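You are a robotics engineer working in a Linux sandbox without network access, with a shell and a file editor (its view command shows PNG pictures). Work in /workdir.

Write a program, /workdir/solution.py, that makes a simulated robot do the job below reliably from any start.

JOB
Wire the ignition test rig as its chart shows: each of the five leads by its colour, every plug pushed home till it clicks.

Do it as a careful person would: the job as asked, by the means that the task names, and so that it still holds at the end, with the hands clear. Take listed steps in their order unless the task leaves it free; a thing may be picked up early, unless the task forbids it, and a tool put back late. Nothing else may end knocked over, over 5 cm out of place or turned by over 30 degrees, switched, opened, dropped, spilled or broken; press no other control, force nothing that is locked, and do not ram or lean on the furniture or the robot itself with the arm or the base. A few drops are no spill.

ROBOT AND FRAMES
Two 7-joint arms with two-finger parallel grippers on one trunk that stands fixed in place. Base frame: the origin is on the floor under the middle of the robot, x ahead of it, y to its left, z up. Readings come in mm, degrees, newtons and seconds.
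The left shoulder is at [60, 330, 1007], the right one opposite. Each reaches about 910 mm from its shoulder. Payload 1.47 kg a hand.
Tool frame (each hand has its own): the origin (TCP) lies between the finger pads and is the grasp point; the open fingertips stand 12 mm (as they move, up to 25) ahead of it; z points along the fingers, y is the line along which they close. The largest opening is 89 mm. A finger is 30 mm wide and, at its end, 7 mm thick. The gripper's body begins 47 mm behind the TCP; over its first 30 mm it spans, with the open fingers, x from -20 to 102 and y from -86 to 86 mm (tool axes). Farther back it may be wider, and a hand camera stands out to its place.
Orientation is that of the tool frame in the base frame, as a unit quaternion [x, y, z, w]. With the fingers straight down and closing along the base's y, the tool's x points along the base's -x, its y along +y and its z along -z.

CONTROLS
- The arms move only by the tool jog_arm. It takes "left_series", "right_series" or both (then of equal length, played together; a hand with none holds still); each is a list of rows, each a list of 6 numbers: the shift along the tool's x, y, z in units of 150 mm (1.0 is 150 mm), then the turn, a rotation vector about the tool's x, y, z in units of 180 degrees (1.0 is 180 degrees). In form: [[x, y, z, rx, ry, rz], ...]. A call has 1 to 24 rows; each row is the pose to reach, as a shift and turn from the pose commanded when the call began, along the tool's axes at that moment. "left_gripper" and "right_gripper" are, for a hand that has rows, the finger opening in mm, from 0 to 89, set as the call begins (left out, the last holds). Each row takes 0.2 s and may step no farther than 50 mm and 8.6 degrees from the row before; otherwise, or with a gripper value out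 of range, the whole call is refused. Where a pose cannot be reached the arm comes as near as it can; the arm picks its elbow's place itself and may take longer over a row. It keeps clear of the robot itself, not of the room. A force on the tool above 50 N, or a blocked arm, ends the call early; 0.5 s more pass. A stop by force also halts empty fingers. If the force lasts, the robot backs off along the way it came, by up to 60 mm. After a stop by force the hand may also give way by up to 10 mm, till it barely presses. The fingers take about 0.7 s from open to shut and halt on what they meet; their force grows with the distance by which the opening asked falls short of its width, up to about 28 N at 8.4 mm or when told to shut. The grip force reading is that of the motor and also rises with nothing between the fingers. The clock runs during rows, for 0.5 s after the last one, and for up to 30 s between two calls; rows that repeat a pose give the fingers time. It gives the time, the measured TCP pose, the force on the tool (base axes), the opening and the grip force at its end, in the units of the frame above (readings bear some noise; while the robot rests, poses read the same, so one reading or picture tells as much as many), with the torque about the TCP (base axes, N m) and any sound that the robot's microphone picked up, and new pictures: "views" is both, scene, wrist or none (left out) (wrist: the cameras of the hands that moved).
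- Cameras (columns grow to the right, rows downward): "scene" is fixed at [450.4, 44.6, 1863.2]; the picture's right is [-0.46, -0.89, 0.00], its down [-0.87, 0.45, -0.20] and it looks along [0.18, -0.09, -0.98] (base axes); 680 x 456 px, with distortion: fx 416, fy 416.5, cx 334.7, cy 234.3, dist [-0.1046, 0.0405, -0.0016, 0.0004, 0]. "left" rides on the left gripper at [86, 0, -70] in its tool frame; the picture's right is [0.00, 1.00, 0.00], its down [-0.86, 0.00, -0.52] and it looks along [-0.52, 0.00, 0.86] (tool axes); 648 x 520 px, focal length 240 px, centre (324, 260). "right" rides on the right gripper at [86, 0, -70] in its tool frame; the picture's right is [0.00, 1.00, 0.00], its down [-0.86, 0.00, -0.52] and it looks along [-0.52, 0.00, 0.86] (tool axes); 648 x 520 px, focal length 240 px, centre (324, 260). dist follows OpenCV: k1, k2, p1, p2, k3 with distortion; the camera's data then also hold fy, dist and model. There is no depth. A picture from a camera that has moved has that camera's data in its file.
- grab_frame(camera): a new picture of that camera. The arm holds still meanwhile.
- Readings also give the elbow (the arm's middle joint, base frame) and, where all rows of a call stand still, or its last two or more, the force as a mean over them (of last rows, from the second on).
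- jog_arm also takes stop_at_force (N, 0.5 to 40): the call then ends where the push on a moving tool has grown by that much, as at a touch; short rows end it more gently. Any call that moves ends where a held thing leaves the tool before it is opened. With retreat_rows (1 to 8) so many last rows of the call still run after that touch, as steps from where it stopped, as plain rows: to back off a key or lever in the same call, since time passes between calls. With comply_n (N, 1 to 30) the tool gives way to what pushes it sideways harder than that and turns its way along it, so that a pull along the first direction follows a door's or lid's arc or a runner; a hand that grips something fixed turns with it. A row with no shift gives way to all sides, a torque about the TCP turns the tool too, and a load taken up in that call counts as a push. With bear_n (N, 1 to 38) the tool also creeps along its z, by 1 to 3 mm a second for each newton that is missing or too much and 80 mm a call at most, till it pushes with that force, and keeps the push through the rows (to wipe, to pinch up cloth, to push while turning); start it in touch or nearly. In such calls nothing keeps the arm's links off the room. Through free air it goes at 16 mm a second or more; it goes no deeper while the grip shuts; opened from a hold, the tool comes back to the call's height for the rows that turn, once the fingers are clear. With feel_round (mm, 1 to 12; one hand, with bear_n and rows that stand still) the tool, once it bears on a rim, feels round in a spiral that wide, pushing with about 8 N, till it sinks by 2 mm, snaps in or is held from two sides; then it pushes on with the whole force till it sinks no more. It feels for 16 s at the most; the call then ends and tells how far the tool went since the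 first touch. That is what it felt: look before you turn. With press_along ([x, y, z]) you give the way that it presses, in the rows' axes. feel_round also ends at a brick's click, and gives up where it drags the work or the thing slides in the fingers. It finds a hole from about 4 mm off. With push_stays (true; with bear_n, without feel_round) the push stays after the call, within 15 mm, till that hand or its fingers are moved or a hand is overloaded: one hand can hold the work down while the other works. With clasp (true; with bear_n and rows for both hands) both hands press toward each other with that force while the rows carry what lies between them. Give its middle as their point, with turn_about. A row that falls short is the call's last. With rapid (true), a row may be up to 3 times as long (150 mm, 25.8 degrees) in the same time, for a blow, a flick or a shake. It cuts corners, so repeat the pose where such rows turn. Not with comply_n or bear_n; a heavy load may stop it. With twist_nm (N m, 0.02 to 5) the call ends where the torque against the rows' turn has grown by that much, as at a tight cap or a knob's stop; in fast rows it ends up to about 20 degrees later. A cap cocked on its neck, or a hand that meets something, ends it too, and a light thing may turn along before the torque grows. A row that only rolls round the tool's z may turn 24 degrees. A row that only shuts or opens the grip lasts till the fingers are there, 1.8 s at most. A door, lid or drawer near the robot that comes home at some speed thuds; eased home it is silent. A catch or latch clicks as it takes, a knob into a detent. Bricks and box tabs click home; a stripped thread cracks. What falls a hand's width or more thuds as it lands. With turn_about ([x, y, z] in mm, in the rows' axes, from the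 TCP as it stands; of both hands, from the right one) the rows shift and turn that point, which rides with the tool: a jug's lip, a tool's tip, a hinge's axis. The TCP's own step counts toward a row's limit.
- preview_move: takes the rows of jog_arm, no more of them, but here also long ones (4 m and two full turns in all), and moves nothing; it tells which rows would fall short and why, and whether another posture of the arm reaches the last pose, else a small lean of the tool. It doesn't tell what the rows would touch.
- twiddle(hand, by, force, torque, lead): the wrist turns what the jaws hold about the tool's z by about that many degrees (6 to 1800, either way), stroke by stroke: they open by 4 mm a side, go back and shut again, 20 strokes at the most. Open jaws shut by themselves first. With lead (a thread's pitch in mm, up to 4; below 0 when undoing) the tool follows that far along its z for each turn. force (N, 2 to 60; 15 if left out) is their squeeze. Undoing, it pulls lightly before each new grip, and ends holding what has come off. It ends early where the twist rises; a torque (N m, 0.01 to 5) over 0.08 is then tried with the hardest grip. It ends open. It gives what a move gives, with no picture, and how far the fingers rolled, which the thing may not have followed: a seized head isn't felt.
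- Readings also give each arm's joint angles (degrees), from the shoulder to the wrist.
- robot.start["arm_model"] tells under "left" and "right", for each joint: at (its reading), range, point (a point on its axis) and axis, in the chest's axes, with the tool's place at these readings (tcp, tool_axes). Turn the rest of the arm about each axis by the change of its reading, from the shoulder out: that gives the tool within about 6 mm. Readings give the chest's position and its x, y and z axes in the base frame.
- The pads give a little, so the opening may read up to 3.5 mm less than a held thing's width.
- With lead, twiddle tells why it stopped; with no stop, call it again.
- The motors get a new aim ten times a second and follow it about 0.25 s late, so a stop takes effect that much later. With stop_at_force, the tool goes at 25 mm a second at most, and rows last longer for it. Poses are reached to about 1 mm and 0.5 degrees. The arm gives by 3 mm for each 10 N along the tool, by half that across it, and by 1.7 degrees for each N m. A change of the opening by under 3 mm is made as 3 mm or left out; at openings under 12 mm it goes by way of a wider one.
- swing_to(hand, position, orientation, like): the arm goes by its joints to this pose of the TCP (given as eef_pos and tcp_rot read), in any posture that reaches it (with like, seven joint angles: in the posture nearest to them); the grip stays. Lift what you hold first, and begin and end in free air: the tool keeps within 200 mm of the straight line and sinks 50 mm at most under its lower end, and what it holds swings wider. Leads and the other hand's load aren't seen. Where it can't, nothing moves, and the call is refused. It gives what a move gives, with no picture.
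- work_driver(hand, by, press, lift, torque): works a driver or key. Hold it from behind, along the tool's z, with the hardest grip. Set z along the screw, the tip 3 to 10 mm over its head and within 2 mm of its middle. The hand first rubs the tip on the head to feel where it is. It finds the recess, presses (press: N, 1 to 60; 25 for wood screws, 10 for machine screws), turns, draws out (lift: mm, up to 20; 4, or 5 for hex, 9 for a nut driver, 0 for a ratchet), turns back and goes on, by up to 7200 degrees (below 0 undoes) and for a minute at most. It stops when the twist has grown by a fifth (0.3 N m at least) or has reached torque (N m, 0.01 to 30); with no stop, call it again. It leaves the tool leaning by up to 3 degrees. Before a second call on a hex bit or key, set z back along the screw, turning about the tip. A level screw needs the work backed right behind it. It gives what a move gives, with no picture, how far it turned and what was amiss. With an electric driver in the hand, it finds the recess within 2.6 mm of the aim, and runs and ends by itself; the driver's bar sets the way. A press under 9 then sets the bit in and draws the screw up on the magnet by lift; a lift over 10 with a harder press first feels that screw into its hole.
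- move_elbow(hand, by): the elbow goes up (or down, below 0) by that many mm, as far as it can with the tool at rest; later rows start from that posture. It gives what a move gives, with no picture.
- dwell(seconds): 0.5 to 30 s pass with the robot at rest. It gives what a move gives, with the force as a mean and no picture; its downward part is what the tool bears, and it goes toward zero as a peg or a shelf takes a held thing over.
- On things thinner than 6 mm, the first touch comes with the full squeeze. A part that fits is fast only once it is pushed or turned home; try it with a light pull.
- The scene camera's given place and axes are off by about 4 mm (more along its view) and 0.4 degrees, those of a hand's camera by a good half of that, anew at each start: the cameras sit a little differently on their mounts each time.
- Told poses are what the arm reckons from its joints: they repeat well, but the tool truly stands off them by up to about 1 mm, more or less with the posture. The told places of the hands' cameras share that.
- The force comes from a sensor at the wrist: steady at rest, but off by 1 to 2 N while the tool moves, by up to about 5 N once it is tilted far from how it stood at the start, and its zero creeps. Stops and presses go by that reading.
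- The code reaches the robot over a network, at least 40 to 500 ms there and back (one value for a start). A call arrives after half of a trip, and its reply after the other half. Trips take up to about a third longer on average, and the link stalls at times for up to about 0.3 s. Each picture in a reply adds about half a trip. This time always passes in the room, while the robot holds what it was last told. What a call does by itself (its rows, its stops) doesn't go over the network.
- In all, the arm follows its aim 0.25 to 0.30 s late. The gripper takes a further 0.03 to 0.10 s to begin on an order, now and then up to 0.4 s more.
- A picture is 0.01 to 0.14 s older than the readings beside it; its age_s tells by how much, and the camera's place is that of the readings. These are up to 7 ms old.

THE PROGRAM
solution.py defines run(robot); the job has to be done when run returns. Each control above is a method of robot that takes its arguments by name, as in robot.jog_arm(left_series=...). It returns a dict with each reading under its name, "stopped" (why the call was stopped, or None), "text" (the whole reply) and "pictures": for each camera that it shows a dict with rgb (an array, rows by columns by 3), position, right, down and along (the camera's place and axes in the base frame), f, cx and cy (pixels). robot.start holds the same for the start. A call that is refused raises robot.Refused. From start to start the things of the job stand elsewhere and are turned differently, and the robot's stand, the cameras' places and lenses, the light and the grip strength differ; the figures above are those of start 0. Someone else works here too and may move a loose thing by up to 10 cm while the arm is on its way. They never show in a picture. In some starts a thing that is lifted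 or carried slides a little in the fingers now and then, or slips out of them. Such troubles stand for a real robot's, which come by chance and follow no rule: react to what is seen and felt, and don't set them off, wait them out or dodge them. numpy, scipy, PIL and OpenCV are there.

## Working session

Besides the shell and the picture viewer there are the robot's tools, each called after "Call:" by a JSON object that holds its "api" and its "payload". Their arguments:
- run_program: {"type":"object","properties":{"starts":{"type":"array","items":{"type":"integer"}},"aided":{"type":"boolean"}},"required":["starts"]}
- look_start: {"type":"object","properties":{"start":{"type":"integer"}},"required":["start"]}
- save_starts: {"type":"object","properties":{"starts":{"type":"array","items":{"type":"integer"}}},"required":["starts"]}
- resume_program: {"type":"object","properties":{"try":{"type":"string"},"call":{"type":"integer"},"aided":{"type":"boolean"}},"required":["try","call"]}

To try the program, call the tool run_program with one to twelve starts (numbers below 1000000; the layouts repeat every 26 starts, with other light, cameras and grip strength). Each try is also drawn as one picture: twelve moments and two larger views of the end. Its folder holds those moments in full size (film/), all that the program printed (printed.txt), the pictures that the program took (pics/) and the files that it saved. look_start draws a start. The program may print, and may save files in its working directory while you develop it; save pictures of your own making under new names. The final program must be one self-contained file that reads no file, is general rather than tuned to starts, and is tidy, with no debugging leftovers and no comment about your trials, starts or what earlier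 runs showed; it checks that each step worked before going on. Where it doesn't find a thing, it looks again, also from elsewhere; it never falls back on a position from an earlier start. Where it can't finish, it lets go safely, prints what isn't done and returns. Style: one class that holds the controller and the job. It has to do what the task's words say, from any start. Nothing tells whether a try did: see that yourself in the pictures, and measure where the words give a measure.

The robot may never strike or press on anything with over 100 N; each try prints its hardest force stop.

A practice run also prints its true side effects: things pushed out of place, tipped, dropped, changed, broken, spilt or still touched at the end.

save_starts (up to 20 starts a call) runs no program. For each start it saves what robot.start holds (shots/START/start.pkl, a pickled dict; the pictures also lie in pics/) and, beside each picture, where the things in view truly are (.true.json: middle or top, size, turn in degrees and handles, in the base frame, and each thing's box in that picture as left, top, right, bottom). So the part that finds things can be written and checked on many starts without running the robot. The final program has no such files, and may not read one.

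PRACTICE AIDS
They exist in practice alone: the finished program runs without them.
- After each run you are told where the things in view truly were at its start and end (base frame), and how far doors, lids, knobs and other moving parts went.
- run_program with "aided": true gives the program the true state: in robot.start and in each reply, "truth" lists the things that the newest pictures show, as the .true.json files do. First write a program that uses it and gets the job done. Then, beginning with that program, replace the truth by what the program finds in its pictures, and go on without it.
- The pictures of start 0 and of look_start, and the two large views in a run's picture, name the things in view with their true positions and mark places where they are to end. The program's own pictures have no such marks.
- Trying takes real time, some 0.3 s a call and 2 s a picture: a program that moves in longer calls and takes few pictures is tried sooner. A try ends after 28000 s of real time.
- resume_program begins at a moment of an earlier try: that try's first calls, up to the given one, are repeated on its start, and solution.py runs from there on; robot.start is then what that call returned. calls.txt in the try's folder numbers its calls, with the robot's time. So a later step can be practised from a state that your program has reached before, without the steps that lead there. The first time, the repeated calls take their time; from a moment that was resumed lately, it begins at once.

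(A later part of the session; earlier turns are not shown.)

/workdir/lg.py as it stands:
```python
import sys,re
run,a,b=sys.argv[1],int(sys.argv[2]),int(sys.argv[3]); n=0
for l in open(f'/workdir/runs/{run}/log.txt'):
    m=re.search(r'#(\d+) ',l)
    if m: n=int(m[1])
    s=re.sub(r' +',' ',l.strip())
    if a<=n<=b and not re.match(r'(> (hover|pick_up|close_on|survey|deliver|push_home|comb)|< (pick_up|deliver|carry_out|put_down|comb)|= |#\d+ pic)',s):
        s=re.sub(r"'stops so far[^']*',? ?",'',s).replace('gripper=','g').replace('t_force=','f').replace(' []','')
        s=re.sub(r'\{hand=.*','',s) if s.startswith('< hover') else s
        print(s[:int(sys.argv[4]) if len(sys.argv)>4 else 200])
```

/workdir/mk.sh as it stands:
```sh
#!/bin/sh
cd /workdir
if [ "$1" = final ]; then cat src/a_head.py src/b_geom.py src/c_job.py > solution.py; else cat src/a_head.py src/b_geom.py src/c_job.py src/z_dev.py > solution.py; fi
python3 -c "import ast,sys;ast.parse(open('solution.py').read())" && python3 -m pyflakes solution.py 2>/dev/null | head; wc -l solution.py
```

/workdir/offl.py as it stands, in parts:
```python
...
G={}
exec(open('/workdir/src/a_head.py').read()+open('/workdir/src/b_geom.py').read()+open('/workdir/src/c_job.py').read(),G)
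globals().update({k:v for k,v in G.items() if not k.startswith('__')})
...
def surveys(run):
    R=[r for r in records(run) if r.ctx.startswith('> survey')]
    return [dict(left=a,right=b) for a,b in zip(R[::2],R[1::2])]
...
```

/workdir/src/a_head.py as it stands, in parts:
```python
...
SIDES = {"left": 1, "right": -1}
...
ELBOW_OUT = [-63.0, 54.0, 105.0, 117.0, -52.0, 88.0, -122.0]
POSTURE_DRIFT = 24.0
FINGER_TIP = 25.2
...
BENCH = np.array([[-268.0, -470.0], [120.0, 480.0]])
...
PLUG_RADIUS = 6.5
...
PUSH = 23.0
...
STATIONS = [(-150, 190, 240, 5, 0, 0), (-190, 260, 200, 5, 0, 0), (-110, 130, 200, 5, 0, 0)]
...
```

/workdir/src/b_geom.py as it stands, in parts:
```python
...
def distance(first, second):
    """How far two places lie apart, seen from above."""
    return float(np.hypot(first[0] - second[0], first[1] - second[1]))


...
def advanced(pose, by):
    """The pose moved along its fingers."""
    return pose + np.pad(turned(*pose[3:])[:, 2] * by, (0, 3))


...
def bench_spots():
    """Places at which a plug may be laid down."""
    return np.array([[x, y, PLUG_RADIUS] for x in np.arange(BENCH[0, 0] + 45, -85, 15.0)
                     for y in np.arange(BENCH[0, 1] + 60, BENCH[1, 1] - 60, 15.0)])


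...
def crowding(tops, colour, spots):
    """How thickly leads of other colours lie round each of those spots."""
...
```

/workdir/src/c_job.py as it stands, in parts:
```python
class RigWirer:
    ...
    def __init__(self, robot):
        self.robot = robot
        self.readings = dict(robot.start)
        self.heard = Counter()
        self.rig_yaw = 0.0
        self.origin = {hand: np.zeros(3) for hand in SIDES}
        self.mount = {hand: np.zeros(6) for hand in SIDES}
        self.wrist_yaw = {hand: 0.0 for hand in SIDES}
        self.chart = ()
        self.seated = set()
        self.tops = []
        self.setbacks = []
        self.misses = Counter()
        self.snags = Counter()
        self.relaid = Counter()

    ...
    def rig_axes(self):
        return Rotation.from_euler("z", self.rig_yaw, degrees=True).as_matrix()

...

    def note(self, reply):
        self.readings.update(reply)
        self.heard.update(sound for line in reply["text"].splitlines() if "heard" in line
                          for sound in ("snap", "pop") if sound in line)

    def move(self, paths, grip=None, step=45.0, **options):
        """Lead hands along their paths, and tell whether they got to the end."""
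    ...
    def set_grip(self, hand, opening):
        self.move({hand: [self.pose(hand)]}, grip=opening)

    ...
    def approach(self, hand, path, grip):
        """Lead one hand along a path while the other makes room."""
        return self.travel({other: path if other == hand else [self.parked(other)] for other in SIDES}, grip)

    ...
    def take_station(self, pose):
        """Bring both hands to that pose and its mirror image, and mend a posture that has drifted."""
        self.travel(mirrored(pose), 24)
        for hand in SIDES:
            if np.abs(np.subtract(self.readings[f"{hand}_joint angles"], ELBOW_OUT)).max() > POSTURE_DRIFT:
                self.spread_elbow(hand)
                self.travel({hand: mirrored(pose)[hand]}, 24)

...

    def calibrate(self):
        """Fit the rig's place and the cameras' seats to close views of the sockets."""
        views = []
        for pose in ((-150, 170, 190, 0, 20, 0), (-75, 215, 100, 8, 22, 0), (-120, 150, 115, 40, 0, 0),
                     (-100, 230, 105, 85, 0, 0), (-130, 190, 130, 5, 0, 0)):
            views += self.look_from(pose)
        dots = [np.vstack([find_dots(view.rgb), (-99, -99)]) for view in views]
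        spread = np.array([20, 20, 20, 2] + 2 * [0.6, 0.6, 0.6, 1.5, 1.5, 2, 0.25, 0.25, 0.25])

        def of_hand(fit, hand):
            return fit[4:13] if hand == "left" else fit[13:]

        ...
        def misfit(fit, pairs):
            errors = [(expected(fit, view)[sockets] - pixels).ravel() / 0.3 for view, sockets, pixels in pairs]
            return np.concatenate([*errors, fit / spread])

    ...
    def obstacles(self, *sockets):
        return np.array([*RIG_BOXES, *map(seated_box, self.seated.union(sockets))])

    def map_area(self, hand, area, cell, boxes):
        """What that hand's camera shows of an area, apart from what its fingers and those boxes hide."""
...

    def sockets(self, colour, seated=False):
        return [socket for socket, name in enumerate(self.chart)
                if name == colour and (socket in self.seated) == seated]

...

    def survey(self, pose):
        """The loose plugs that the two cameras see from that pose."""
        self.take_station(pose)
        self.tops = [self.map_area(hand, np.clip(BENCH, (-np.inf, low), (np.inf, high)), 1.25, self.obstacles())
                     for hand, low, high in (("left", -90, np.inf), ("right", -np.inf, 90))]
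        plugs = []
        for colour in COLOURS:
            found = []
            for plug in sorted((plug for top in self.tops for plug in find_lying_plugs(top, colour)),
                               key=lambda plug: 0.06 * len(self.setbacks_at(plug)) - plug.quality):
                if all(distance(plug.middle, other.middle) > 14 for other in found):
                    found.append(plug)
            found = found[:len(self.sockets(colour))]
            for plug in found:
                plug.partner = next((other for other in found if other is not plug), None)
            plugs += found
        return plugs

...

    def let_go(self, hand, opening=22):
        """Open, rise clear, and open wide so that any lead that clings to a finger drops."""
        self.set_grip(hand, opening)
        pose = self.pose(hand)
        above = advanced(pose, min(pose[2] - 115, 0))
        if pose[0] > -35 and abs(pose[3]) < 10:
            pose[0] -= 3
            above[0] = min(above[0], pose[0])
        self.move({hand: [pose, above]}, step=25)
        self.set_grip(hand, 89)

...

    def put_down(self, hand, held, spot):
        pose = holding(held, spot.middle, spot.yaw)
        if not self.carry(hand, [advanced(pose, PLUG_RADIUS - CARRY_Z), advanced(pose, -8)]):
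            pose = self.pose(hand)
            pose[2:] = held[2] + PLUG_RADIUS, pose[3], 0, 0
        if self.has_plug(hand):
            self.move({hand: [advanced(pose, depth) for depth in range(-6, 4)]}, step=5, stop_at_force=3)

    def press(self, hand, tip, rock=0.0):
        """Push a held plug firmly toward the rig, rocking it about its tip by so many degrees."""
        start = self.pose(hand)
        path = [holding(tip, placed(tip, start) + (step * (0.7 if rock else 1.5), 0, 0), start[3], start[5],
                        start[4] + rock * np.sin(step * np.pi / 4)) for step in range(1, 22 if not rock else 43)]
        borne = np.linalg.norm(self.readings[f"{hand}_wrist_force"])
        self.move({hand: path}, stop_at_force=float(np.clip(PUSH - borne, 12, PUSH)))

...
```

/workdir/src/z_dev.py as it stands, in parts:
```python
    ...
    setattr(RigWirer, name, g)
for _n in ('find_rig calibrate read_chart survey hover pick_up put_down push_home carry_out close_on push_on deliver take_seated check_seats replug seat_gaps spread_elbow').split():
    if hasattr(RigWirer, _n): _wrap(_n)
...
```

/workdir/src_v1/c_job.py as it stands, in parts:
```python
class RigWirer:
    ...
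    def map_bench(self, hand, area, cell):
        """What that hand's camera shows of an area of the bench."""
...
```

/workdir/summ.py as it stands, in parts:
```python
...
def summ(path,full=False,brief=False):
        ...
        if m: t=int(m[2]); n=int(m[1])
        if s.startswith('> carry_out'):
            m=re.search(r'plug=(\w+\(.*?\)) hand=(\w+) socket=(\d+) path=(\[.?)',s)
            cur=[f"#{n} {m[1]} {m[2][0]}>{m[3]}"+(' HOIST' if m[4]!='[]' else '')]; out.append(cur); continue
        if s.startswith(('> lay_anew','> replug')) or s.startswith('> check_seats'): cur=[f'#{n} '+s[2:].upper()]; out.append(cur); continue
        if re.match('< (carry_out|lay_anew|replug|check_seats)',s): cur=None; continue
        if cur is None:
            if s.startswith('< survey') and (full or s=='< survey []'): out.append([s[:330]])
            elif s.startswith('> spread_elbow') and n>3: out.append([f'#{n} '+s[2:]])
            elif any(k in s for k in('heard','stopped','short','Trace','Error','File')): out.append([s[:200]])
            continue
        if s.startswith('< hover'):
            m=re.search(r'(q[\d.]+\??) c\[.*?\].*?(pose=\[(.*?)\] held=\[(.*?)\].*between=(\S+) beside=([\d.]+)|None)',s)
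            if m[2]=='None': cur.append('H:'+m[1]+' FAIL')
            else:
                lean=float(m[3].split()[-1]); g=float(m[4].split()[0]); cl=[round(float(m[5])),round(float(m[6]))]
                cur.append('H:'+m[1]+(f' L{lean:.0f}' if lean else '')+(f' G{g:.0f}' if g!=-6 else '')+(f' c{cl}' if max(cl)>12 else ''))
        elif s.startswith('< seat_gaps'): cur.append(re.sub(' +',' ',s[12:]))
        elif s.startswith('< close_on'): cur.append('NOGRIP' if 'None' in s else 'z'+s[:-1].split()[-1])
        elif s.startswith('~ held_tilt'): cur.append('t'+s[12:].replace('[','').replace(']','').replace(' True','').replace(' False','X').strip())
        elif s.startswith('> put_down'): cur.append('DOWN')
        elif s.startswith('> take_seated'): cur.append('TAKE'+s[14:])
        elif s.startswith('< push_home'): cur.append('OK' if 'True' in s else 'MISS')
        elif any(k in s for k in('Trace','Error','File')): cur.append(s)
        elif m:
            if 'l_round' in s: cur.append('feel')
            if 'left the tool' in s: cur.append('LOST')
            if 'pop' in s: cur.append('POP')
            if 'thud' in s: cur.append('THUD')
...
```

```bash
cd /workdir && python3 - <<'E'
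p='src/c_job.py'; s=open(p).read()
def rep(a,b,cnt=1):
    global s
    assert s.count(a)==cnt,(a,s.count(a)); s=s.replace(a,b)
rep("        self.chart = ()\n","        self.postures = {}\n        self.chart = ()\n")
rep('''            if np.abs(np.subtract(self.readings[f"{hand}_joint angles"], ELBOW_OUT)).max() > POSTURE_DRIFT:
''','''            angles = np.array(self.readings[f"{hand}_joint angles"])
            if np.abs(angles - self.postures.setdefault((hand, pose), angles)).max() > POSTURE_DRIFT:
''')
rep('''    def note(self, reply):''','''    def force(self, hand):
        return self.readings[f"{hand}_wrist_force"] @ self.rig_axes()

    def note(self, reply):''')
rep('''borne = np.linalg.norm(self.readings[f"{hand}_wrist_force"])''','''borne = np.linalg.norm(self.force(hand))''')
rep('''    def calibrate(self):
        """Fit the rig's place and the cameras' seats to close views of the sockets."""
        views = []
''','''    def feel_bench(self, hand):
        """How far above its supposed place that hand feels the bench, at a spot free of leads."""
        spots = bench_spots()
        costs = 200 * crowding(self.tops, None, spots)
        costs += [distance(spot, (-170, 190 * SIDES[hand])) / 30 for spot in spots]
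        pose = np.array([*spots[costs.argmin(), :2], FINGER_TIP, 0, 0, 0])
        self.approach(hand, [advanced(pose, -110), advanced(pose, -20)], 24)
        self.move({hand: [advanced(pose, 20)]}, step=2, stop_at_force=2.5)
        height = self.pose(hand)[2] - FINGER_TIP
        self.move({hand: [advanced(pose, -130)]})
        return height

    def calibrate(self):
        """Fit the rig's place and the cameras' seats to the feel of the bench and close views of the sockets."""
        self.map_bench(STATIONS[0])
        heights = {hand: self.feel_bench(hand) for hand in SIDES}
        views = []
''')
rep('''            return np.concatenate([*errors, fit / spread])''','''            felt = [(fit[2] + of_hand(fit, hand)[2] - height) / 0.15 for hand, height in heights.items()]
            return np.concatenate([*errors, felt, fit / spread])''')
rep('''    def survey(self, pose):
        """The loose plugs that the two cameras see from that pose."""
        self.take_station(pose)
        self.tops = [self.map_area(hand, np.clip(BENCH, (-np.inf, low), (np.inf, high)), 1.25, self.obstacles())
                     for hand, low, high in (("left", -90, np.inf), ("right", -np.inf, 90))]
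''','''    def survey(self, pose):
        """The loose plugs that the two cameras see from that pose."""
        self.map_bench(pose)
''')
rep('''    def sockets(self, colour, seated=False):''','''    def map_bench(self, pose):
        self.take_station(pose)
        self.tops = [self.map_area(hand, np.clip(BENCH, (-np.inf, low), (np.inf, high)), 1.25, self.obstacles())
                     for hand, low, high in (("left", -90, np.inf), ("right", -np.inf, 90))]

    def sockets(self, colour, seated=False):''')
a=s.index('    def let_go(self'); b=s.index('    def put_down(self')
s=s[:a]+'''    def slacken(self, hand):
        """Give way to a lead that pulls the hand aside, keeping off the rig."""
        pull = np.linalg.norm(self.force(hand)[:2])
        if pull > 1.2:
            goal = self.pose(hand) + np.pad(35 * self.force(hand)[:2] / pull, (0, 4))
            goal[0] = min(goal[0], -80)
            self.move({hand: [goal]}, step=10, stop_at_force=float(min(pull + 5, PUSH)))

    def let_go(self, hand, opening=22):
        """Open, rise clear and open wide, giving way to any lead that is caught on the fingers."""
        for _ in range(5):
            self.set_grip(hand, opening)
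            pose = self.pose(hand)
            above = advanced(pose, min(pose[2] - 115, 0))
            if pose[0] > -35 and abs(pose[3]) < 10:
                pose[0] -= 3
                above[0] = min(above[0], pose[0])
            if self.move({hand: [pose, above]}, step=25, stop_at_force=4):
                self.set_grip(hand, 89)
                if np.linalg.norm(self.force(hand)) < 4:
                    return
                self.set_grip(hand, opening)
            self.slacken(hand)

    def has_plug(self, hand):
        return self.readings[f"{hand}_opening"] > PLUG_RADIUS

    def carry(self, hand, path):
        """Lead a held plug along a path; where its lead holds it back, give way instead."""
        if self.has_plug(hand) and not self.move({hand: path}, step=25, stop_at_force=6):
            self.slacken(hand)
            return False
        return self.has_plug(hand)

'''+s[b:]
open(p,'w').write(s)
p='src/z_dev.py'; s=open(p).read()
rep("seat_gaps spread_elbow'","seat_gaps spread_elbow feel_bench slacken'")
open(p,'w').write(s)
p='summ.py'; s=open(p).read()
rep("elif s.startswith('> put_down')","elif s.startswith('> slacken'): cur.append('slack')\n        elif s.startswith('> put_down')")
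rep("elif s.startswith('> spread_elbow') and n>3: out.append([f'#{n} '+s[2:]])","elif s.startswith('> spread_elbow') and n>3: out[-1].append('+E'+s[16])")
open(p,'w').write(s)
E
cat > /tmp/c1.py <<'E'
w.let_go('left')
w.survey(STATIONS[0])
E
python3 mkres.py 017_start13 224 /tmp/c1.py
```

```text
[0, 1, 2, 3, 5, 7, 8] {'l': 46.3, 'r': -10.1}
```

Call:
{"api": "resume_program", "payload": {"try": "017_start13", "call": 224}}

```text
start 13: the program ran to its end; ended at 518 s after 9 calls; force stops 0; side effects: none; picture: runs/019_start13/film.png
truly, at the start (base frame, mm): black lead middle [570.0, 70.0, 746.0]; black plug middle [613.0, 333.0, 746.0], turned -27.0 degrees; black plug middle [566.0, -201.0, 746.0], turned 174.0 degrees; blue lead middle [606.0, -125.0, 744.0]; blue plug middle [553.0, 116.0, 747.0], turned 4.0 degrees; blue plug middle [681.0, -360.0, 746.0], turned 15.0 degrees; red lead middle [601.0, 193.0, 744.0]; red plug middle [642.0, 412.0, 746.0], turned -4.0 degrees; red plug middle [569.0, -28.0, 747.0], turned -152.0 degrees; green lead middle [613.0, -106.0, 742.0]; green plug middle [635.0, 117.0, 746.0], turned 2.0 degrees; green plug middle [588.0, -330.0, 746.0], turned -176.0 degrees; yellow lead middle [676.0, 157.0, 743.0]; yellow plug middle [687.0, 351.0, 746.0], turned -4.0 degrees; yellow plug middle [663.0, -37.0, 746.0], turned 176.0 degrees
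truly, at the end (base frame, mm): black lead middle [602.0, -45.0, 752.0]; black plug middle [600.0, 164.0, 747.0], turned -51.0 degrees; black plug middle [712.0, -250.0, 777.0], turned -96.0 degrees; blue lead middle [634.0, -46.0, 753.0]; blue plug middle [712.0, 115.0, 777.0], turned -91.0 degrees; blue plug middle [712.0, -158.0, 777.0], turned 109.0 degrees; red lead middle [629.0, 165.0, 744.0]; red plug middle [657.0, 388.0, 747.0], turned -6.0 degrees; red plug middle [601.0, -56.0, 747.0], turned -7.0 degrees; green lead middle [632.0, 79.0, 758.0]; green plug middle [712.0, 228.0, 777.0], turned -113.0 degrees; green plug middle [712.0, -3.0, 777.0], turned -90.0 degrees; yellow lead middle [619.0, 213.0, 760.0]; yellow plug middle [712.0, 320.0, 777.0], turned -89.0 degrees; yellow plug middle [711.0, 155.0, 777.0], turned 83.0 degrees
seated 7
```

```bash
cd /workdir && python3 lg.py 019_start13 0 10 160; ./mk.sh; sed -i "s/R=\[r for r in records(run) if r.ctx.startswith('> survey')\]/R=[r for r in records(run) if r.ctx.startswith('> survey')]/" offl.py
```

```text
#1 t503 l [-132.1 142.8 26.2 46.3 -0.3 -0.1] F[1.5, 0.5, 0.5] o21.3 g22.0
#2 t507 l [-130.8 144. 88.2 46.7 -0. -0.4] F[2.3, 0.9, -0.8] o20.9 f4
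> slacken [left]
#3 t509 l [-100.2 155.3 87.8 46.5 -0.2 -0.2] F[0.0, -0.5, 0.0] o21.7 f7.469817807045693
< slacken None
#4 t510 l [-100.2 155.2 87.9 46.5 -0.2 -0.2] F[-0.1, -0.5, 0.0] o21.7 g22.0
#5 t513 l [-100.2 155.7 115.6 46.5 -0.2 -0.2] F[0.0, -0.4, 0.2] o21.7 f4
#6 t515 l [-100.2 155.8 115.5 46.5 -0.2 -0.2] F[0.0, -0.4, 0.3] o88.5 g89.0
#7 t517 l [-150. 190.7 239.4 5. -0.1 -0.3] F[-0.2, -0.3, 0.4] o23.9 | r [-149.8 -189.8 239.7 -5.1 0.1 -0.2] F[-0.1, 0.2, 0.3] o23.9 g24.0 g24.0
< survey [red(-121,-66,-111 q0.83 c[0, 27, 69]) red(-68,373,84 q0.83 c[0, 0, 0]) black(-126,150,37 q0.66 c[112, 51, 3])]
1245 solution.py
```

Call:
{"api": "run_program", "payload": {"starts": [16,17,18,19,20,21]}}

```text
start 16: the program ran to its end; ended at 883 s after 364 calls; force stops 0; side effects: none; picture: runs/020_start16/film.png
truly, at the start (base frame, mm): black lead middle [604.0, -26.0, 742.0]; black plug middle [613.0, 248.0, 746.0], turned -2.0 degrees; black plug middle [593.0, -301.0, 746.0], turned 178.0 degrees; blue lead middle [529.0, -92.0, 742.0]; blue plug middle [538.0, 156.0, 746.0], turned -2.0 degrees; blue plug middle [519.0, -340.0, 746.0], turned 178.0 degrees; red lead middle [564.0, 161.0, 742.0]; red plug middle [535.0, 384.0, 746.0], turned 7.0 degrees; red plug middle [587.0, -63.0, 746.0], turned -176.0 degrees; green lead middle [630.0, -81.0, 743.0]; green plug middle [603.0, 145.0, 747.0], turned 90.0 degrees; green plug middle [654.0, -307.0, 746.0], turned -174.0 degrees; yellow lead middle [661.0, 96.0, 743.0]; yellow plug middle [645.0, 290.0, 746.0], turned 4.0 degrees; yellow plug middle [675.0, -98.0, 746.0], turned -176.0 degrees
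truly, at the end (base frame, mm): black lead middle [654.0, -83.0, 755.0]; black plug middle [712.0, 26.0, 777.0], turned 89.0 degrees; black plug middle [712.0, -299.0, 777.0], turned -109.0 degrees; blue lead middle [615.0, -48.0, 759.0]; blue plug middle [712.0, 65.0, 777.0], turned 91.0 degrees; blue plug middle [712.0, -208.0, 777.0], turned -91.0 degrees; red lead middle [641.0, -195.0, 757.0]; red plug middle [712.0, -117.0, 777.0], turned 90.0 degrees; red plug middle [712.0, -344.0, 777.0], turned -92.0 degrees; green lead middle [662.0, 97.0, 774.0]; green plug middle [712.0, 178.0, 777.0], turned -60.0 degrees; green plug middle [712.0, -53.0, 777.0], turned -90.0 degrees; yellow lead middle [621.0, 165.0, 760.0]; yellow plug middle [712.0, 270.0, 777.0], turned 95.0 degrees; yellow plug middle [711.0, 105.0, 777.0], turned -92.0 degrees
seated 10

start 17: the program ran to its end; ended at 894 s after 361 calls; force stops 0; side effects: none; picture: runs/020_start17/film.png
truly, at the start (base frame, mm): black lead middle [470.0, -1.0, 743.0]; black plug middle [458.0, 262.0, 746.0], turned 22.0 degrees; black plug middle [453.0, -272.0, 746.0], turned -174.0 degrees; blue lead middle [461.0, -115.0, 743.0]; blue plug middle [432.0, 129.0, 746.0], turned 10.0 degrees; blue plug middle [482.0, -361.0, 746.0], turned -174.0 degrees; red lead middle [609.0, 178.0, 744.0]; red plug middle [655.0, 398.0, 746.0], turned -13.0 degrees; red plug middle [551.0, -40.0, 747.0], turned -107.0 degrees; green lead middle [548.0, -159.0, 742.0]; green plug middle [563.0, 68.0, 746.0], turned -11.0 degrees; green plug middle [531.0, -386.0, 746.0], turned 176.0 degrees; yellow lead middle [579.0, 123.0, 743.0]; yellow plug middle [565.0, 315.0, 746.0], turned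 -2.0 degrees; yellow plug middle [601.0, -67.0, 746.0], turned 178.0 degrees
truly, at the end (base frame, mm): black lead middle [580.0, -70.0, 757.0]; black plug middle [662.0, 75.0, 777.0], turned 91.0 degrees; black plug middle [662.0, -250.0, 777.0], turned -92.0 degrees; blue lead middle [566.0, -55.0, 758.0]; blue plug middle [662.0, 115.0, 777.0], turned -92.0 degrees; blue plug middle [662.0, -158.0, 777.0], turned -111.0 degrees; red lead middle [571.0, -144.0, 757.0]; red plug middle [662.0, -67.0, 777.0], turned 90.0 degrees; red plug middle [662.0, -294.0, 777.0], turned -97.0 degrees; green lead middle [555.0, 104.0, 755.0]; green plug middle [662.0, 228.0, 777.0], turned 112.0 degrees; green plug middle [662.0, -3.0, 777.0], turned -91.0 degrees; yellow lead middle [563.0, 236.0, 758.0]; yellow plug middle [662.0, 320.0, 777.0], turned -154.0 degrees; yellow plug middle [662.0, 155.0, 777.0], turned -91.0 degrees; orange shop t-shirt middle [708.0, -617.0, 784.0], its own corners (two of the hem, then the upper outer ends) [[700.0, -523.0, 743.0], [726.0, -627.0, 742.0], [579.0, -536.0, 752.0], [767.0, -548.0, 741.0]], the middle of its top edge [676.0, -727.0, 745.0], 12% lying open
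seated 10

start 18: the program ran to its end; ended at 1366 s after 489 calls; force stops 0; side effects: none; picture: runs/020_start18/film.png
truly, at the start (base frame, mm): black lead middle [438.0, 7.0, 742.0]; black plug middle [436.0, 281.0, 746.0], turned 0.0 degrees; black plug middle [439.0, -268.0, 746.0], turned -180.0 degrees; blue lead middle [573.0, -21.0, 742.0]; blue plug middle [503.0, 214.0, 746.0], turned 16.0 degrees; blue plug middle [598.0, -267.0, 746.0], turned -174.0 degrees; red lead middle [545.0, 125.0, 743.0]; red plug middle [546.0, 347.0, 746.0], turned 7.0 degrees; red plug middle [533.0, -100.0, 746.0], turned -179.0 degrees; green lead middle [622.0, -159.0, 742.0]; green plug middle [651.0, 66.0, 746.0], turned -16.0 degrees; green plug middle [610.0, -386.0, 746.0], turned 176.0 degrees; yellow lead middle [632.0, 118.0, 743.0]; yellow plug middle [642.0, 312.0, 746.0], turned -2.0 degrees; yellow plug middle [613.0, -75.0, 746.0], turned 172.0 degrees
truly, at the end (base frame, mm): black lead middle [540.0, -139.0, 755.0]; black plug middle [662.0, 25.0, 777.0], turned 97.0 degrees; black plug middle [662.0, -300.0, 777.0], turned -148.0 degrees; blue lead middle [550.0, -73.0, 753.0]; blue plug middle [662.0, 65.0, 777.0], turned 90.0 degrees; blue plug middle [662.0, -208.0, 777.0], turned 118.0 degrees; red lead middle [552.0, -232.0, 758.0]; red plug middle [662.0, -117.0, 776.0], turned 92.0 degrees; red plug middle [662.0, -344.0, 777.0], turned 170.0 degrees; green lead middle [564.0, 67.0, 777.0]; green plug middle [662.0, 178.0, 777.0], turned -88.0 degrees; green plug middle [662.0, -53.0, 777.0], turned 102.0 degrees; yellow lead middle [566.0, 176.0, 762.0]; yellow plug middle [662.0, 270.0, 777.0], turned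 101.0 degrees; yellow plug middle [661.0, 105.0, 777.0], turned -90.0 degrees
seated 10

start 19: the program ran to its end; ended at 618 s after 264 calls; force stops 0; side effects: none; picture: runs/020_start19/film.png
truly, at the start (base frame, mm): black lead middle [519.0, 111.0, 743.0]; black plug middle [550.0, 383.0, 746.0], turned 170.0 degrees; black plug middle [484.0, -160.0, 746.0], turned 172.0 degrees; blue lead middle [517.0, -8.0, 744.0]; blue plug middle [548.0, 237.0, 747.0], turned -8.0 degrees; blue plug middle [487.0, -254.0, 746.0], turned -7.0 degrees; red lead middle [539.0, 256.0, 742.0]; red plug middle [592.0, 475.0, 746.0], turned -13.0 degrees; red plug middle [487.0, 37.0, 746.0], turned 167.0 degrees; green lead middle [621.0, -58.0, 742.0]; green plug middle [617.0, 170.0, 746.0], turned 0.0 degrees; green plug middle [623.0, -285.0, 746.0], turned -180.0 degrees; yellow lead middle [616.0, 200.0, 743.0]; yellow plug middle [661.0, 389.0, 746.0], turned -14.0 degrees; yellow plug middle [570.0, 11.0, 746.0], turned 166.0 degrees
truly, at the end (base frame, mm): black lead middle [589.0, 10.0, 755.0]; black plug middle [712.0, 175.0, 777.0], turned 93.0 degrees; black plug middle [711.0, -150.0, 777.0], turned -163.0 degrees; blue lead middle [596.0, 81.0, 758.0]; blue plug middle [712.0, 215.0, 777.0], turned 101.0 degrees; blue plug middle [712.0, -58.0, 777.0], turned -91.0 degrees; red lead middle [602.0, -79.0, 757.0]; red plug middle [712.0, 33.0, 777.0], turned 91.0 degrees; red plug middle [712.0, -194.0, 777.0], turned 100.0 degrees; green lead middle [602.0, 209.0, 757.0]; green plug middle [712.0, 328.0, 777.0], turned 91.0 degrees; green plug middle [712.0, 97.0, 777.0], turned -91.0 degrees; yellow lead middle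 [663.0, 298.0, 756.0]; yellow plug middle [712.0, 420.0, 777.0], turned -94.0 degrees; yellow plug middle [712.0, 255.0, 777.0], turned -68.0 degrees; orange shop t-shirt middle [758.0, -516.0, 784.0], its own corners (two of the hem, then the upper outer ends) [[750.0, -423.0, 743.0], [776.0, -527.0, 742.0], [629.0, -436.0, 752.0], [817.0, -448.0, 741.0]], the middle of its top edge [726.0, -627.0, 745.0], 12% lying open
seated 10

start 20: the program ran to its end; ended at 651 s after 267 calls; force stops 0; side effects: none; picture: runs/020_start20/film.png
truly, at the start (base frame, mm): black lead middle [395.0, -20.0, 742.0]; black plug middle [398.0, 255.0, 746.0], turned -1.0 degrees; black plug middle [390.0, -294.0, 746.0], turned 179.0 degrees; blue lead middle [425.0, -190.0, 742.0]; blue plug middle [435.0, 58.0, 746.0], turned -3.0 degrees; blue plug middle [413.0, -438.0, 746.0], turned 177.0 degrees; red lead middle [459.0, 155.0, 742.0]; red plug middle [413.0, 375.0, 746.0], turned 12.0 degrees; red plug middle [504.0, -66.0, 746.0], turned -168.0 degrees; green lead middle [524.0, -173.0, 742.0]; green plug middle [519.0, 55.0, 746.0], turned 1.0 degrees; green plug middle [528.0, -400.0, 746.0], turned -179.0 degrees; yellow lead middle [577.0, 100.0, 743.0]; yellow plug middle [590.0, 294.0, 746.0], turned -4.0 degrees; yellow plug middle [562.0, -94.0, 746.0], turned 176.0 degrees
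truly, at the end (base frame, mm): black lead middle [490.0, -136.0, 754.0]; black plug middle [612.0, 25.0, 777.0], turned 91.0 degrees; black plug middle [612.0, -300.0, 777.0], turned -142.0 degrees; blue lead middle [497.0, -66.0, 756.0]; blue plug middle [612.0, 65.0, 777.0], turned -125.0 degrees; blue plug middle [612.0, -208.0, 777.0], turned -90.0 degrees; red lead middle [503.0, -226.0, 756.0]; red plug middle [612.0, -117.0, 777.0], turned 105.0 degrees; red plug middle [612.0, -344.0, 777.0], turned -150.0 degrees; green lead middle [502.0, 60.0, 757.0]; green plug middle [612.0, 178.0, 777.0], turned -120.0 degrees; green plug middle [612.0, -53.0, 777.0], turned -91.0 degrees; yellow lead middle [513.0, 186.0, 758.0]; yellow plug middle [612.0, 270.0, 777.0], turned -91.0 degrees; yellow plug middle [612.0, 105.0, 777.0], turned -90.0 degrees; orange shop t-shirt middle [658.0, -666.0, 784.0], its own corners (two of the hem, then the upper outer ends) [[650.0, -573.0, 743.0], [676.0, -677.0, 742.0], [529.0, -586.0, 752.0], [717.0, -598.0, 741.0]], the middle of its top edge [626.0, -777.0, 745.0], 12% lying open
seated 10

start 21: the program ran to its end; ended at 649 s after 256 calls; force stops 0; side effects: none; picture: runs/020_start21/film.png
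truly, at the start (base frame, mm): black lead middle [434.0, -13.0, 742.0]; black plug middle [430.0, 261.0, 746.0], turned 1.0 degrees; black plug middle [437.0, -288.0, 746.0], turned -179.0 degrees; blue lead middle [551.0, -141.0, 742.0]; blue plug middle [567.0, 107.0, 746.0], turned -4.0 degrees; blue plug middle [533.0, -389.0, 746.0], turned 176.0 degrees; red lead middle [512.0, -7.0, 742.0]; red plug middle [499.0, 218.0, 746.0], turned 3.0 degrees; red plug middle [524.0, -232.0, 746.0], turned -177.0 degrees; green lead middle [640.0, -220.0, 742.0]; green plug middle [644.0, 8.0, 746.0], turned -1.0 degrees; green plug middle [635.0, -447.0, 746.0], turned 179.0 degrees; yellow lead middle [618.0, -16.0, 743.0]; yellow plug middle [635.0, 178.0, 746.0], turned -5.0 degrees; yellow plug middle [600.0, -209.0, 746.0], turned 175.0 degrees
truly, at the end (base frame, mm): black lead middle [544.0, -191.0, 754.0]; black plug middle [662.0, -25.0, 777.0], turned 91.0 degrees; black plug middle [662.0, -350.0, 777.0], turned -99.0 degrees; blue lead middle [547.0, -124.0, 757.0]; blue plug middle [662.0, 15.0, 777.0], turned -79.0 degrees; blue plug middle [662.0, -258.0, 777.0], turned 115.0 degrees; red lead middle [554.0, -269.0, 759.0]; red plug middle [662.0, -167.0, 777.0], turned 92.0 degrees; red plug middle [662.0, -394.0, 777.0], turned 99.0 degrees; green lead middle [553.0, 14.0, 756.0]; green plug middle [662.0, 128.0, 777.0], turned -91.0 degrees; green plug middle [662.0, -103.0, 777.0], turned -93.0 degrees; yellow lead middle [563.0, 135.0, 757.0]; yellow plug middle [662.0, 220.0, 777.0], turned -92.0 degrees; yellow plug middle [662.0, 55.0, 777.0], turned -88.0 degrees
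seated 10
```

```bash
cd /workdir; cp -r src src_v4; python3 summ.py '020_*' -b | cut -c1-200;  grep "< calibrate" runs/020_*/log.txt | tr -s ' ' | sed 's/array//g; s/.*020_//; s/.log.txt.*{//' | cut -c1-90
```

```text
== 020_start16 t 883 | seated 10
  #51 yellow(-77,3,-62 q0.86 c[7, 0, 0]) l>2 SHORT#54 SHORT#56 H:q0.86 FAIL +El
  #59 yellow(-77,3,-62 q0.86 c[0, 0, 0]) r>2 H:q0.89 z21.2 DOWN
  #74 yellow(-87,69,-35 q0.87 c[50, 8, 14]) l>2 H:q0.89 G13 z19.1 DOWN
  #161 black(-112,227,86 q0.62 c[0, 0, 0]) l>4 H:q0.81 z19.1 slack DOWN
  #177 black(-92,234,85 q0.62 c[0, 0, 0]) l>4 H:q0.81 z19.1 t-0.7 OK +El
  #237 green(-70,-270,-96 q0.49 c[91, 47, 0]) r>5 H:q0.77 L5 G-13 c[95, 39]
  #242 green(-70,-270,-96 q0.49 c[93, 48, 1]) r>5 H:q0.76 L10 c[90, 44]  o2.0 NOGRIP
  < survey []
  < survey []
  #261 green(-108,158,60 q0.45 c[0, 134, 65]) l>1 HOIST H:q0.68 G21 c[20, 161] z22.6 slack DOWN slack
  #278 green(-67,19,-63 q0.84 c[0, 24, 0]) r>5 H:q0.87 G13 c[0, 66] z23.2 DOWN
  #293 green(-162,-3,-81 q0.84 c[0, 24, 65]) r>5 H:q0.87 G13 z19.1 DOWN
  #327 green(-162,201,83 q0.75 c[32, 16, 1]) l>1 H:q0.69 G21 c[24, 98]  o0.0 NOGRIP
  #357 CHECK_SEATS [] [ 0.5 1. 0.8 0. 0.5 0.5 1. 0. 0. -0.5]
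== 020_start17 t 894 | seated 10
  #33 red(-124,-51,-99 q0.81 c[0, 0, 0]) r>9 H:q0.79 G21 c[8, 114] z22.7 DOWN
  #66 red(-111,75,73 q0.83 c[86, 19, 0]) l>6 H:q0.87 G4 c[27, 8]
  #108 REPLUG [9] TAKE[9] POP t-1.7 t-1.0 feel OK
  #132 CHECK_SEATS [] [0. inf 0. inf inf inf inf inf inf 0.5]
  #139 red(-202,-64,47 q0.80 c[0, 22, 143]) r>6 H:q0.85 G21 z19.1 DOWN
  #190 green(-158,-161,-86 q0.83 c[70, 3, 0]) r>5 H:q0.86 c[1, 67] z22.9 slack DOWN
  #206 green(-119,-169,-86 q0.83 c[29, 0, 0]) r>5 H:q0.87 c[0, 59] z22.5 slack DOWN
  #240 CHECK_SEATS [] [0.5 0.8 0.2 inf inf inf 0.5 inf inf 0.5]
  #247 green(-204,-33,-48 q0.84 c[100, 43, 19]) l>5 H:q0.87 G21 c[0, 26] z22.3 DOWN
  #335 black(-193,217,110 q0.79 c[1, 0, 0]) l>4 H:q0.84 G-13 c[13, 0] z19.1 t-0.5 OK
  #354 CHECK_SEATS [] [ 0. 0.5 0. 0. 0.5 0. 0. -0.5 0.5 0.5]
== 020_start18 t 1365 | seated 10
  #33 yellow(-32,347,86 q0.84 c[0, 0, 0]) l>0 H:q0.89 G21 z19.1 DOWN
  #66 yellow(-57,16,-67 q0.86 c[0, 0, 44]) r>2 H:q0.89 G-13 c[7, 85] z22.3 t3.7 t5.6 feel SHORT#86 OK
  #90 t210 l [-255.9  418.5  257.2    9.4    0.3   -0.1] F[-0.3, 0.5, -0.2] o23.6 | r [-31.6 109.3 125.3   0.2  -3.2   8.7] F[0.2, -0.2, -0.3] o24.5 gripper=24.0 gripper=24.0 ['right hand out of reach
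  #92 t214 l [-238.6  380.1  254.5    8.5    0.2   -0. ] F[-0.1, 0.4, -0.3] o24.5 | r [-32.1 107.6 125.7   0.2  -3.4   8.3] F[0.4, -0.1, -0.2] o23.6 gripper=24.0 gripper=24.0 ['right hand out of reach
  #96 green(-65,-346,-93 q0.82 c[0, 0, 0]) r>5 HOIST H:q0.87 z19.1 t2.8 OK +Er
  #119 green(-207,-300,-71 q0.84 c[0, 0, 0]) r>1 H:q0.86 z19.1 t-3.3 t-3.3 feel OK
  #162 blue(-174,249,108 q0.82 c[109, 29, 0]) l>3 H:q0.86 G21 z19.1 DOWN slack
  #178 blue(-167,257,119 q0.83 c[71, 6, 0]) l>3 H:q0.85 G13 z19.1 DOWN slack
  #194 blue(-161,257,126 q0.84 c[60, 9, 23]) l>3 H:q0.86 G21 z19.1 DOWN slack
  #210 blue(-156,259,126 q0.83 c[57, 3, 56]) l>3 H:q0.86 G13 z19.1 DOWN slack
  #226 blue(-155,258,134 q0.83 c[64, 1, 67]) l>3 H:q0.86 G21 z19.1 DOWN slack
  #242 blue(-151,259,134 q0.84 c[51, 0, 51]) l>3 H:q0.85 G21 z19.1 DOWN slack
  #258 blue(-155,258,132 q0.83 c[58, 0, 53]) l>3 H:q0.85 G21 z19.1 DOWN slack
  #274 blue(-156,259,131 q0.83 c[63, 1, 60]) l>3 H:q0.85 G21 z19.1 DOWN slack
  #290 blue(-154,258,130 q0.83 c[47, 0, 56]) l>3 H:q0.85 G21 z19.1 DOWN slack
  #306 blue(-153,259,130 q0.83 c[48, 0, 52]) l>3 H:q0.85 G21 z19.1 DOWN slack
  #322 blue(-154,260,130 q0.83 c[48, 0, 51]) l>3 H:q0.85 G21 z19.1 LOST slack
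  #335 blue(-147,255,134 q0.84 c[46, 0, 49]) l>3 H:q0.81 G-13 c[7, 71] z23.6 slack DOWN slack
  #370 CHECK_SEATS [] [-0.5 0.5 -0.2 inf inf 0. inf 0.2 inf inf]
  #377 blue(-154,113,-5 q0.84 c[0, 0, 17]) l>3 H:q0.87 G-13 z19.1 t-0.3 OK
  #395 black(-235,-229,-90 q0.81 c[0, 0, 0]) r>8 H:q0.86 z19.1 t-0.4 t-0.4 feel OK
  #457 red(-170,57,78 q0.86 c[0, 0, 0]) l>6 H:q0.88 z19.1 t-2.2 t-2.5 feel OK
  #482 CHECK_SEATS [] [-0.5 0.2 -0.5 -0.2 0.5 0. 1. 0.5 0.5 0. ]
== 020_start19 t 618 | seated 10
  #51 yellow(-159,-6,-91 q0.86 c[0, 0, 0]) l>2 H:q0.89 z19.1 t3.1 t0.6 feel OK
  #134 red(-210,59,98 q0.84 c[13, 3, 0]) l>6 H:q0.87 G13 c[8, 86] z22.7 DOWN
  #149 red(-119,68,99 q0.81 c[0, 0, 0]) l>6 H:q0.87 z19.1 t-4.0 OK +El
  #206 blue(-187,101,102 q0.85 c[45, 24, 0]) l>3 H:q0.88 G21 c[0, 46] z23.2 DOWN
  #257 CHECK_SEATS [] [ 0. 0.2 -0.5 0. 0.5 -0.2 0. 0. 1.5 0. ]
== 020_start20 t 651 | seated 10
  #125 red(-184,70,103 q0.80 c[21, 26, 189]) l>6 H:q0.85 c[43, 220]
  #148 black(-228,190,91 q0.80 c[0, 0, 0]) l>4 H:q0.84 z19.1 t-1.3 OK +El
  #185 CHECK_SEATS [] [-0.5 0.2 -0.2 inf 0.5 0. inf inf 1. 0.5]
  #192 red(-202,-67,51 q0.77 c[31, 10, 69]) l>6 H:q0.82 c[26, 74]
  #215 red(-172,10,77 q0.83 c[16, 0, 0]) l>6 H:q0.86 c[0, 28] z23.2 t-1.1 t-0.4 feel OK +El
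  #260 CHECK_SEATS [] [-0.5 -0.2 -0.2 0. 0.5 -0.2 0.5 0. 1. 0.5]
== 020_start21 t 649 | seated 10
  #161 red(-188,74,90 q0.82 c[77, 4, 0]) l>6 H:q0.87 c[19, 65] z22.9 t-2.1X t-2.1X feel OK
  #187 blue(-108,192,86 q0.72 c[41, 52, 49]) l>3 H:q0.75 c[86, 67]
  #192 blue(-142,-300,-94 q0.80 c[0, 0, 0]) r>7 HOIST H:q0.86 z19.1 t3.1 t2.0 feel OK
  #236 CHECK_SEATS [] [0. 0.2 0. 0. 0. 0.2 2. 0. 1. 0. ] TAKE[6] [ 0.5 0.5 0. 0. 0.5 0.2 0.5 -0.2 1. 0.5]
start16'left': ([723.8, -37.3, 740.1]), 'right': ([724.5, -36.3, 740.8])} -0.0521066830567
start17'left': ([674.4, 13.3, 739.8]), 'right': ([674.8, 12.4, 740.4])} 0.0059857036480158
start18'left': ([674.8, -36.8, 740. ]), 'right': ([674.8, -37.4, 740.2])} -0.0143116353926
start19'left': ([724.7, 114.5, 739.9]), 'right': ([724. , 113.5, 740.1])} 0.08332251135564
start20'left': ([624.4, -36.9, 740.1]), 'right': ([624.9, -37.9, 739.6])} -0.0486116494152
start21'left': ([674.3, -86.6, 740.2]), 'right': ([674.7, -87. , 740.1])} -0.0203616118060
```

```bash
cd /workdir && python3 lg.py 020_start18 80 96 340 | grep -v "^~"; python3 lg.py 020_start18 197 210 160;  python3 lg.py 020_start18 329 334 300
```

```text
#80 t188 r [-47.7 138.9 57.4 0.3 -2.2 9.8] F[0.3, 0.0, -0.5] o12.8
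#82 t190 r [-49.1 137.8 57.8 -0.2 -2. 10.2] F[0.2, -0.1, -0.5] o12.8 f6
#83 t192 r [-46.1 138.5 57. -0.2 -2.1 9.8] F[0.5, 0.0, -0.3] o12.8 f6
#84 t194 r [-40.1 139.2 57. 0.4 -2.4 9.5] F[0.1, -0.2, -0.5] o12.8 f6
#85 t198 r [-31. 138.4 60.4 0.5 -3.6 9.2] F[-1.2, 0.0, -0.4] o12.8 bear_n=10 l_round=5 s_along=[-0.9993251615623902, 1.2238203604147927e-16, -0.03673175013939348] ['the right tool went since the first touch: [9.1, -0.9, 2.3]', 'stopped in row 3 (right hand): it sank and bears again, or is held from two sides; the commanded pose is now the
#86 t201 r [-25.6 138.9 57.6 0.6 -4.1 9.3] F[-7.1, -0.9, -2.3] o13.1 f21.735088935932648 ['right hand out of reach, approached as far as the arm can: row 9 (row 9: the arm is stretched; short by 4.0 mm and 0.0 degrees)', 'heard: snap']
< push_home True
#87 t203 r [-25.6 138.9 57.6 0.6 -4.2 9.3] F[0.3, -0.1, -0.5] o21.6 g22.0
#88 t206 r [-25.1 128.7 116.9 0.8 -3.5 9.5] F[0.3, -0.2, -0.3] o21.6 f4
#89 t208 r [-25.2 128.7 116.7 0.9 -3.5 9.4] F[0.4, -0.2, -0.1] o88.4 g89.0
#90 t210 l [-255.9 418.5 257.2 9.4 0.3 -0.1] F[-0.3, 0.5, -0.2] o23.6 | r [-31.6 109.3 125.3 0.2 -3.2 8.7] F[0.2, -0.2, -0.3] o24.5 g24.0 g24.0 ['right hand out of reach, approached as far as the arm can: row 1 (row 1: joint 4 at its end (1 is at the shoulder); short by 19.0 mm and 1.0 degrees)']
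#91 t212 l [-256. 418.5 257.2 9.4 0.3 -0.1] F[-0.4, 0.5, -0.2] o88.4 | r [-31.7 109.4 125.3 0.3 -3.2 8.7] F[0.3, 0.0, -0.5] o88.7 g89.0 g89.0
#92 t214 l [-238.6 380.1 254.5 8.5 0.2 -0. ] F[-0.1, 0.4, -0.3] o24.5 | r [-32.1 107.6 125.7 0.2 -3.4 8.3] F[0.4, -0.1, -0.2] o23.6 g24.0 g24.0 ['right hand out of reach, approached as far as the arm can: row 1 (row 1: joint 4 at its end (1 is at the shoulder); short by 41.0 mm and 1.0 degrees)']
> spread_elbow [left]
#93 t215 l [-235.1 296.5 289.9 -0.2 0.1 0.1] F[-0.2, 0.6, -0.1] o24.5 hand=left
< spread_elbow None
#94 t217 l [-149.7 190.4 240.1 5.3 -0.1 0. ] F[-0.1, 0.5, -0.2] o24.5 g24.0
> spread_elbow [right]
#95 t221 r [-235.8 -223. 290. -0.3 0.1 0. ] F[0.2, 0.1, 0.1] o23.6 hand=right
< spread_elbow None
#96 t223 r [-148.9 -188.8 239.8 -4.7 -0. 0.1] F[0.1, 0.1, -0.1] o23.6 g24.0
#197 t540 l [-157. 252.3 102.9 125.9 0.1 -0.1] F[0.0, 0.4, -0.6] o24.5 | r [-275.1 -382.4 260.1 -10. -0.3 -0.1] F[-0.2, -0.1, 0.0] o23.6 g24.0 g24.0
< hover [blue(-163,257,124 q0.86 c[69, 20, 1]) 
#199 t543 l [-174.3 274.9 45.5 124.3 -0. 0. ] F[-0.1, 0.5, -0.4] o24.5 g24.0
#200 t546 l [-173.8 274.8 25.1 123.8 -0. 0. ] F[0.0, 0.2, -0.1] o24.5 f2.5
#201 t547 l [-173.8 274.9 25.1 124. -0. 0. ] F[-0.2, 0.1, -0.3] o24.5
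#202 t549 l [-173.8 274.9 25.1 124. -0. 0. ] F[-0.1, 0.3, -0.3] o12.8 g0.0
< close_on [21. 0. 19.1]
#203 t554 l [-162.2 256.4 95. 124. -0. 0. ] F[-0.1, 0.4, -0.8] o12.8 f6
> put_down [left [21. 0. 19.1] {middle=[-178. 310. 6.5] yaw=124.0 cost=3.6}]
#204 t557 l [-181.5 305.6 95. 123.6 -0.1 -0.1] F[1.5, -3.9, -1.5] o12.8 f6
> slacken [left]
#205 t560 l [-169.1 275. 94.5 123.8 -0.3 -0. ] F[0.0, 0.3, -0.6] o12.8 f9.178516483155235
< slacken None
#206 t566 l [-168.9 275.4 25.5 123.8 -0.3 -0. ] F[-0.4, 0.7, 0.4] o12.8 f3
#207 t567 l [-168.8 275.5 25.5 123.8 -0.3 -0. ] F[-0.3, 0.3, -0.2] o21.6 g22.0
#208 t572 l [-169.4 276.1 114.1 123.8 -0.3 -0. ] F[-0.2, 0.2, -0.5] o21.6 f4
#209 t574 l [-169.2 276.3 115.3 123.8 -0.3 -0. ] F[-0.1, 0.2, -0.5] o88.7 g89.0
#210 t579 l [-149.8 189.2 239.5 4.9 0.1 0.1] F[-0.2, 0.3, -0.4] o23.6 | r [-150.2 -190.3 240.1 -5. -0. 0.2] F[-0.1, 0.1, -0.2] o23.6 g24.0 g24.0
#329 t905 l [-167.3 277.1 25.1 124.1 -0. -0.2] F[-0.2, 0.7, 0.0] o23.6
#330 t907 l [-167.3 277.1 25.1 124.1 -0. -0.2] F[-0.1, 0.8, -0.3] o12.8 g0.0
< close_on [21. 0. 19.1]
#331 t911 l [-155.6 259.4 95. 124.1 -0. -0.2] F[-0.3, 0.8, -0.6] o0.0 f6 ['stopped in row 7 (left hand): the held thing left the tool; the commanded pose is now the measured one']
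> slacken [left]
< slacken None
#332 t913 l [-155.7 259.3 95. 124.1 -0. -0.2] F[-0.2, 0.9, -0.6] o22.0 g22.0
#333 t915 l [-156.2 259.6 114.6 124.1 -0. -0.2] F[-0.2, 0.7, -0.5] o22.0 f4
#334 t917 l [-156.2 259.5 114.6 124.1 -0. -0.2] F[-0.1, 0.7, -0.6] o88.7 g89.0
```

```bash
cd /workdir && python3 offl.py 020_start18:143,162,226,335 020_start16:218,237,253,261,278,327
```

```text
(no output)
```

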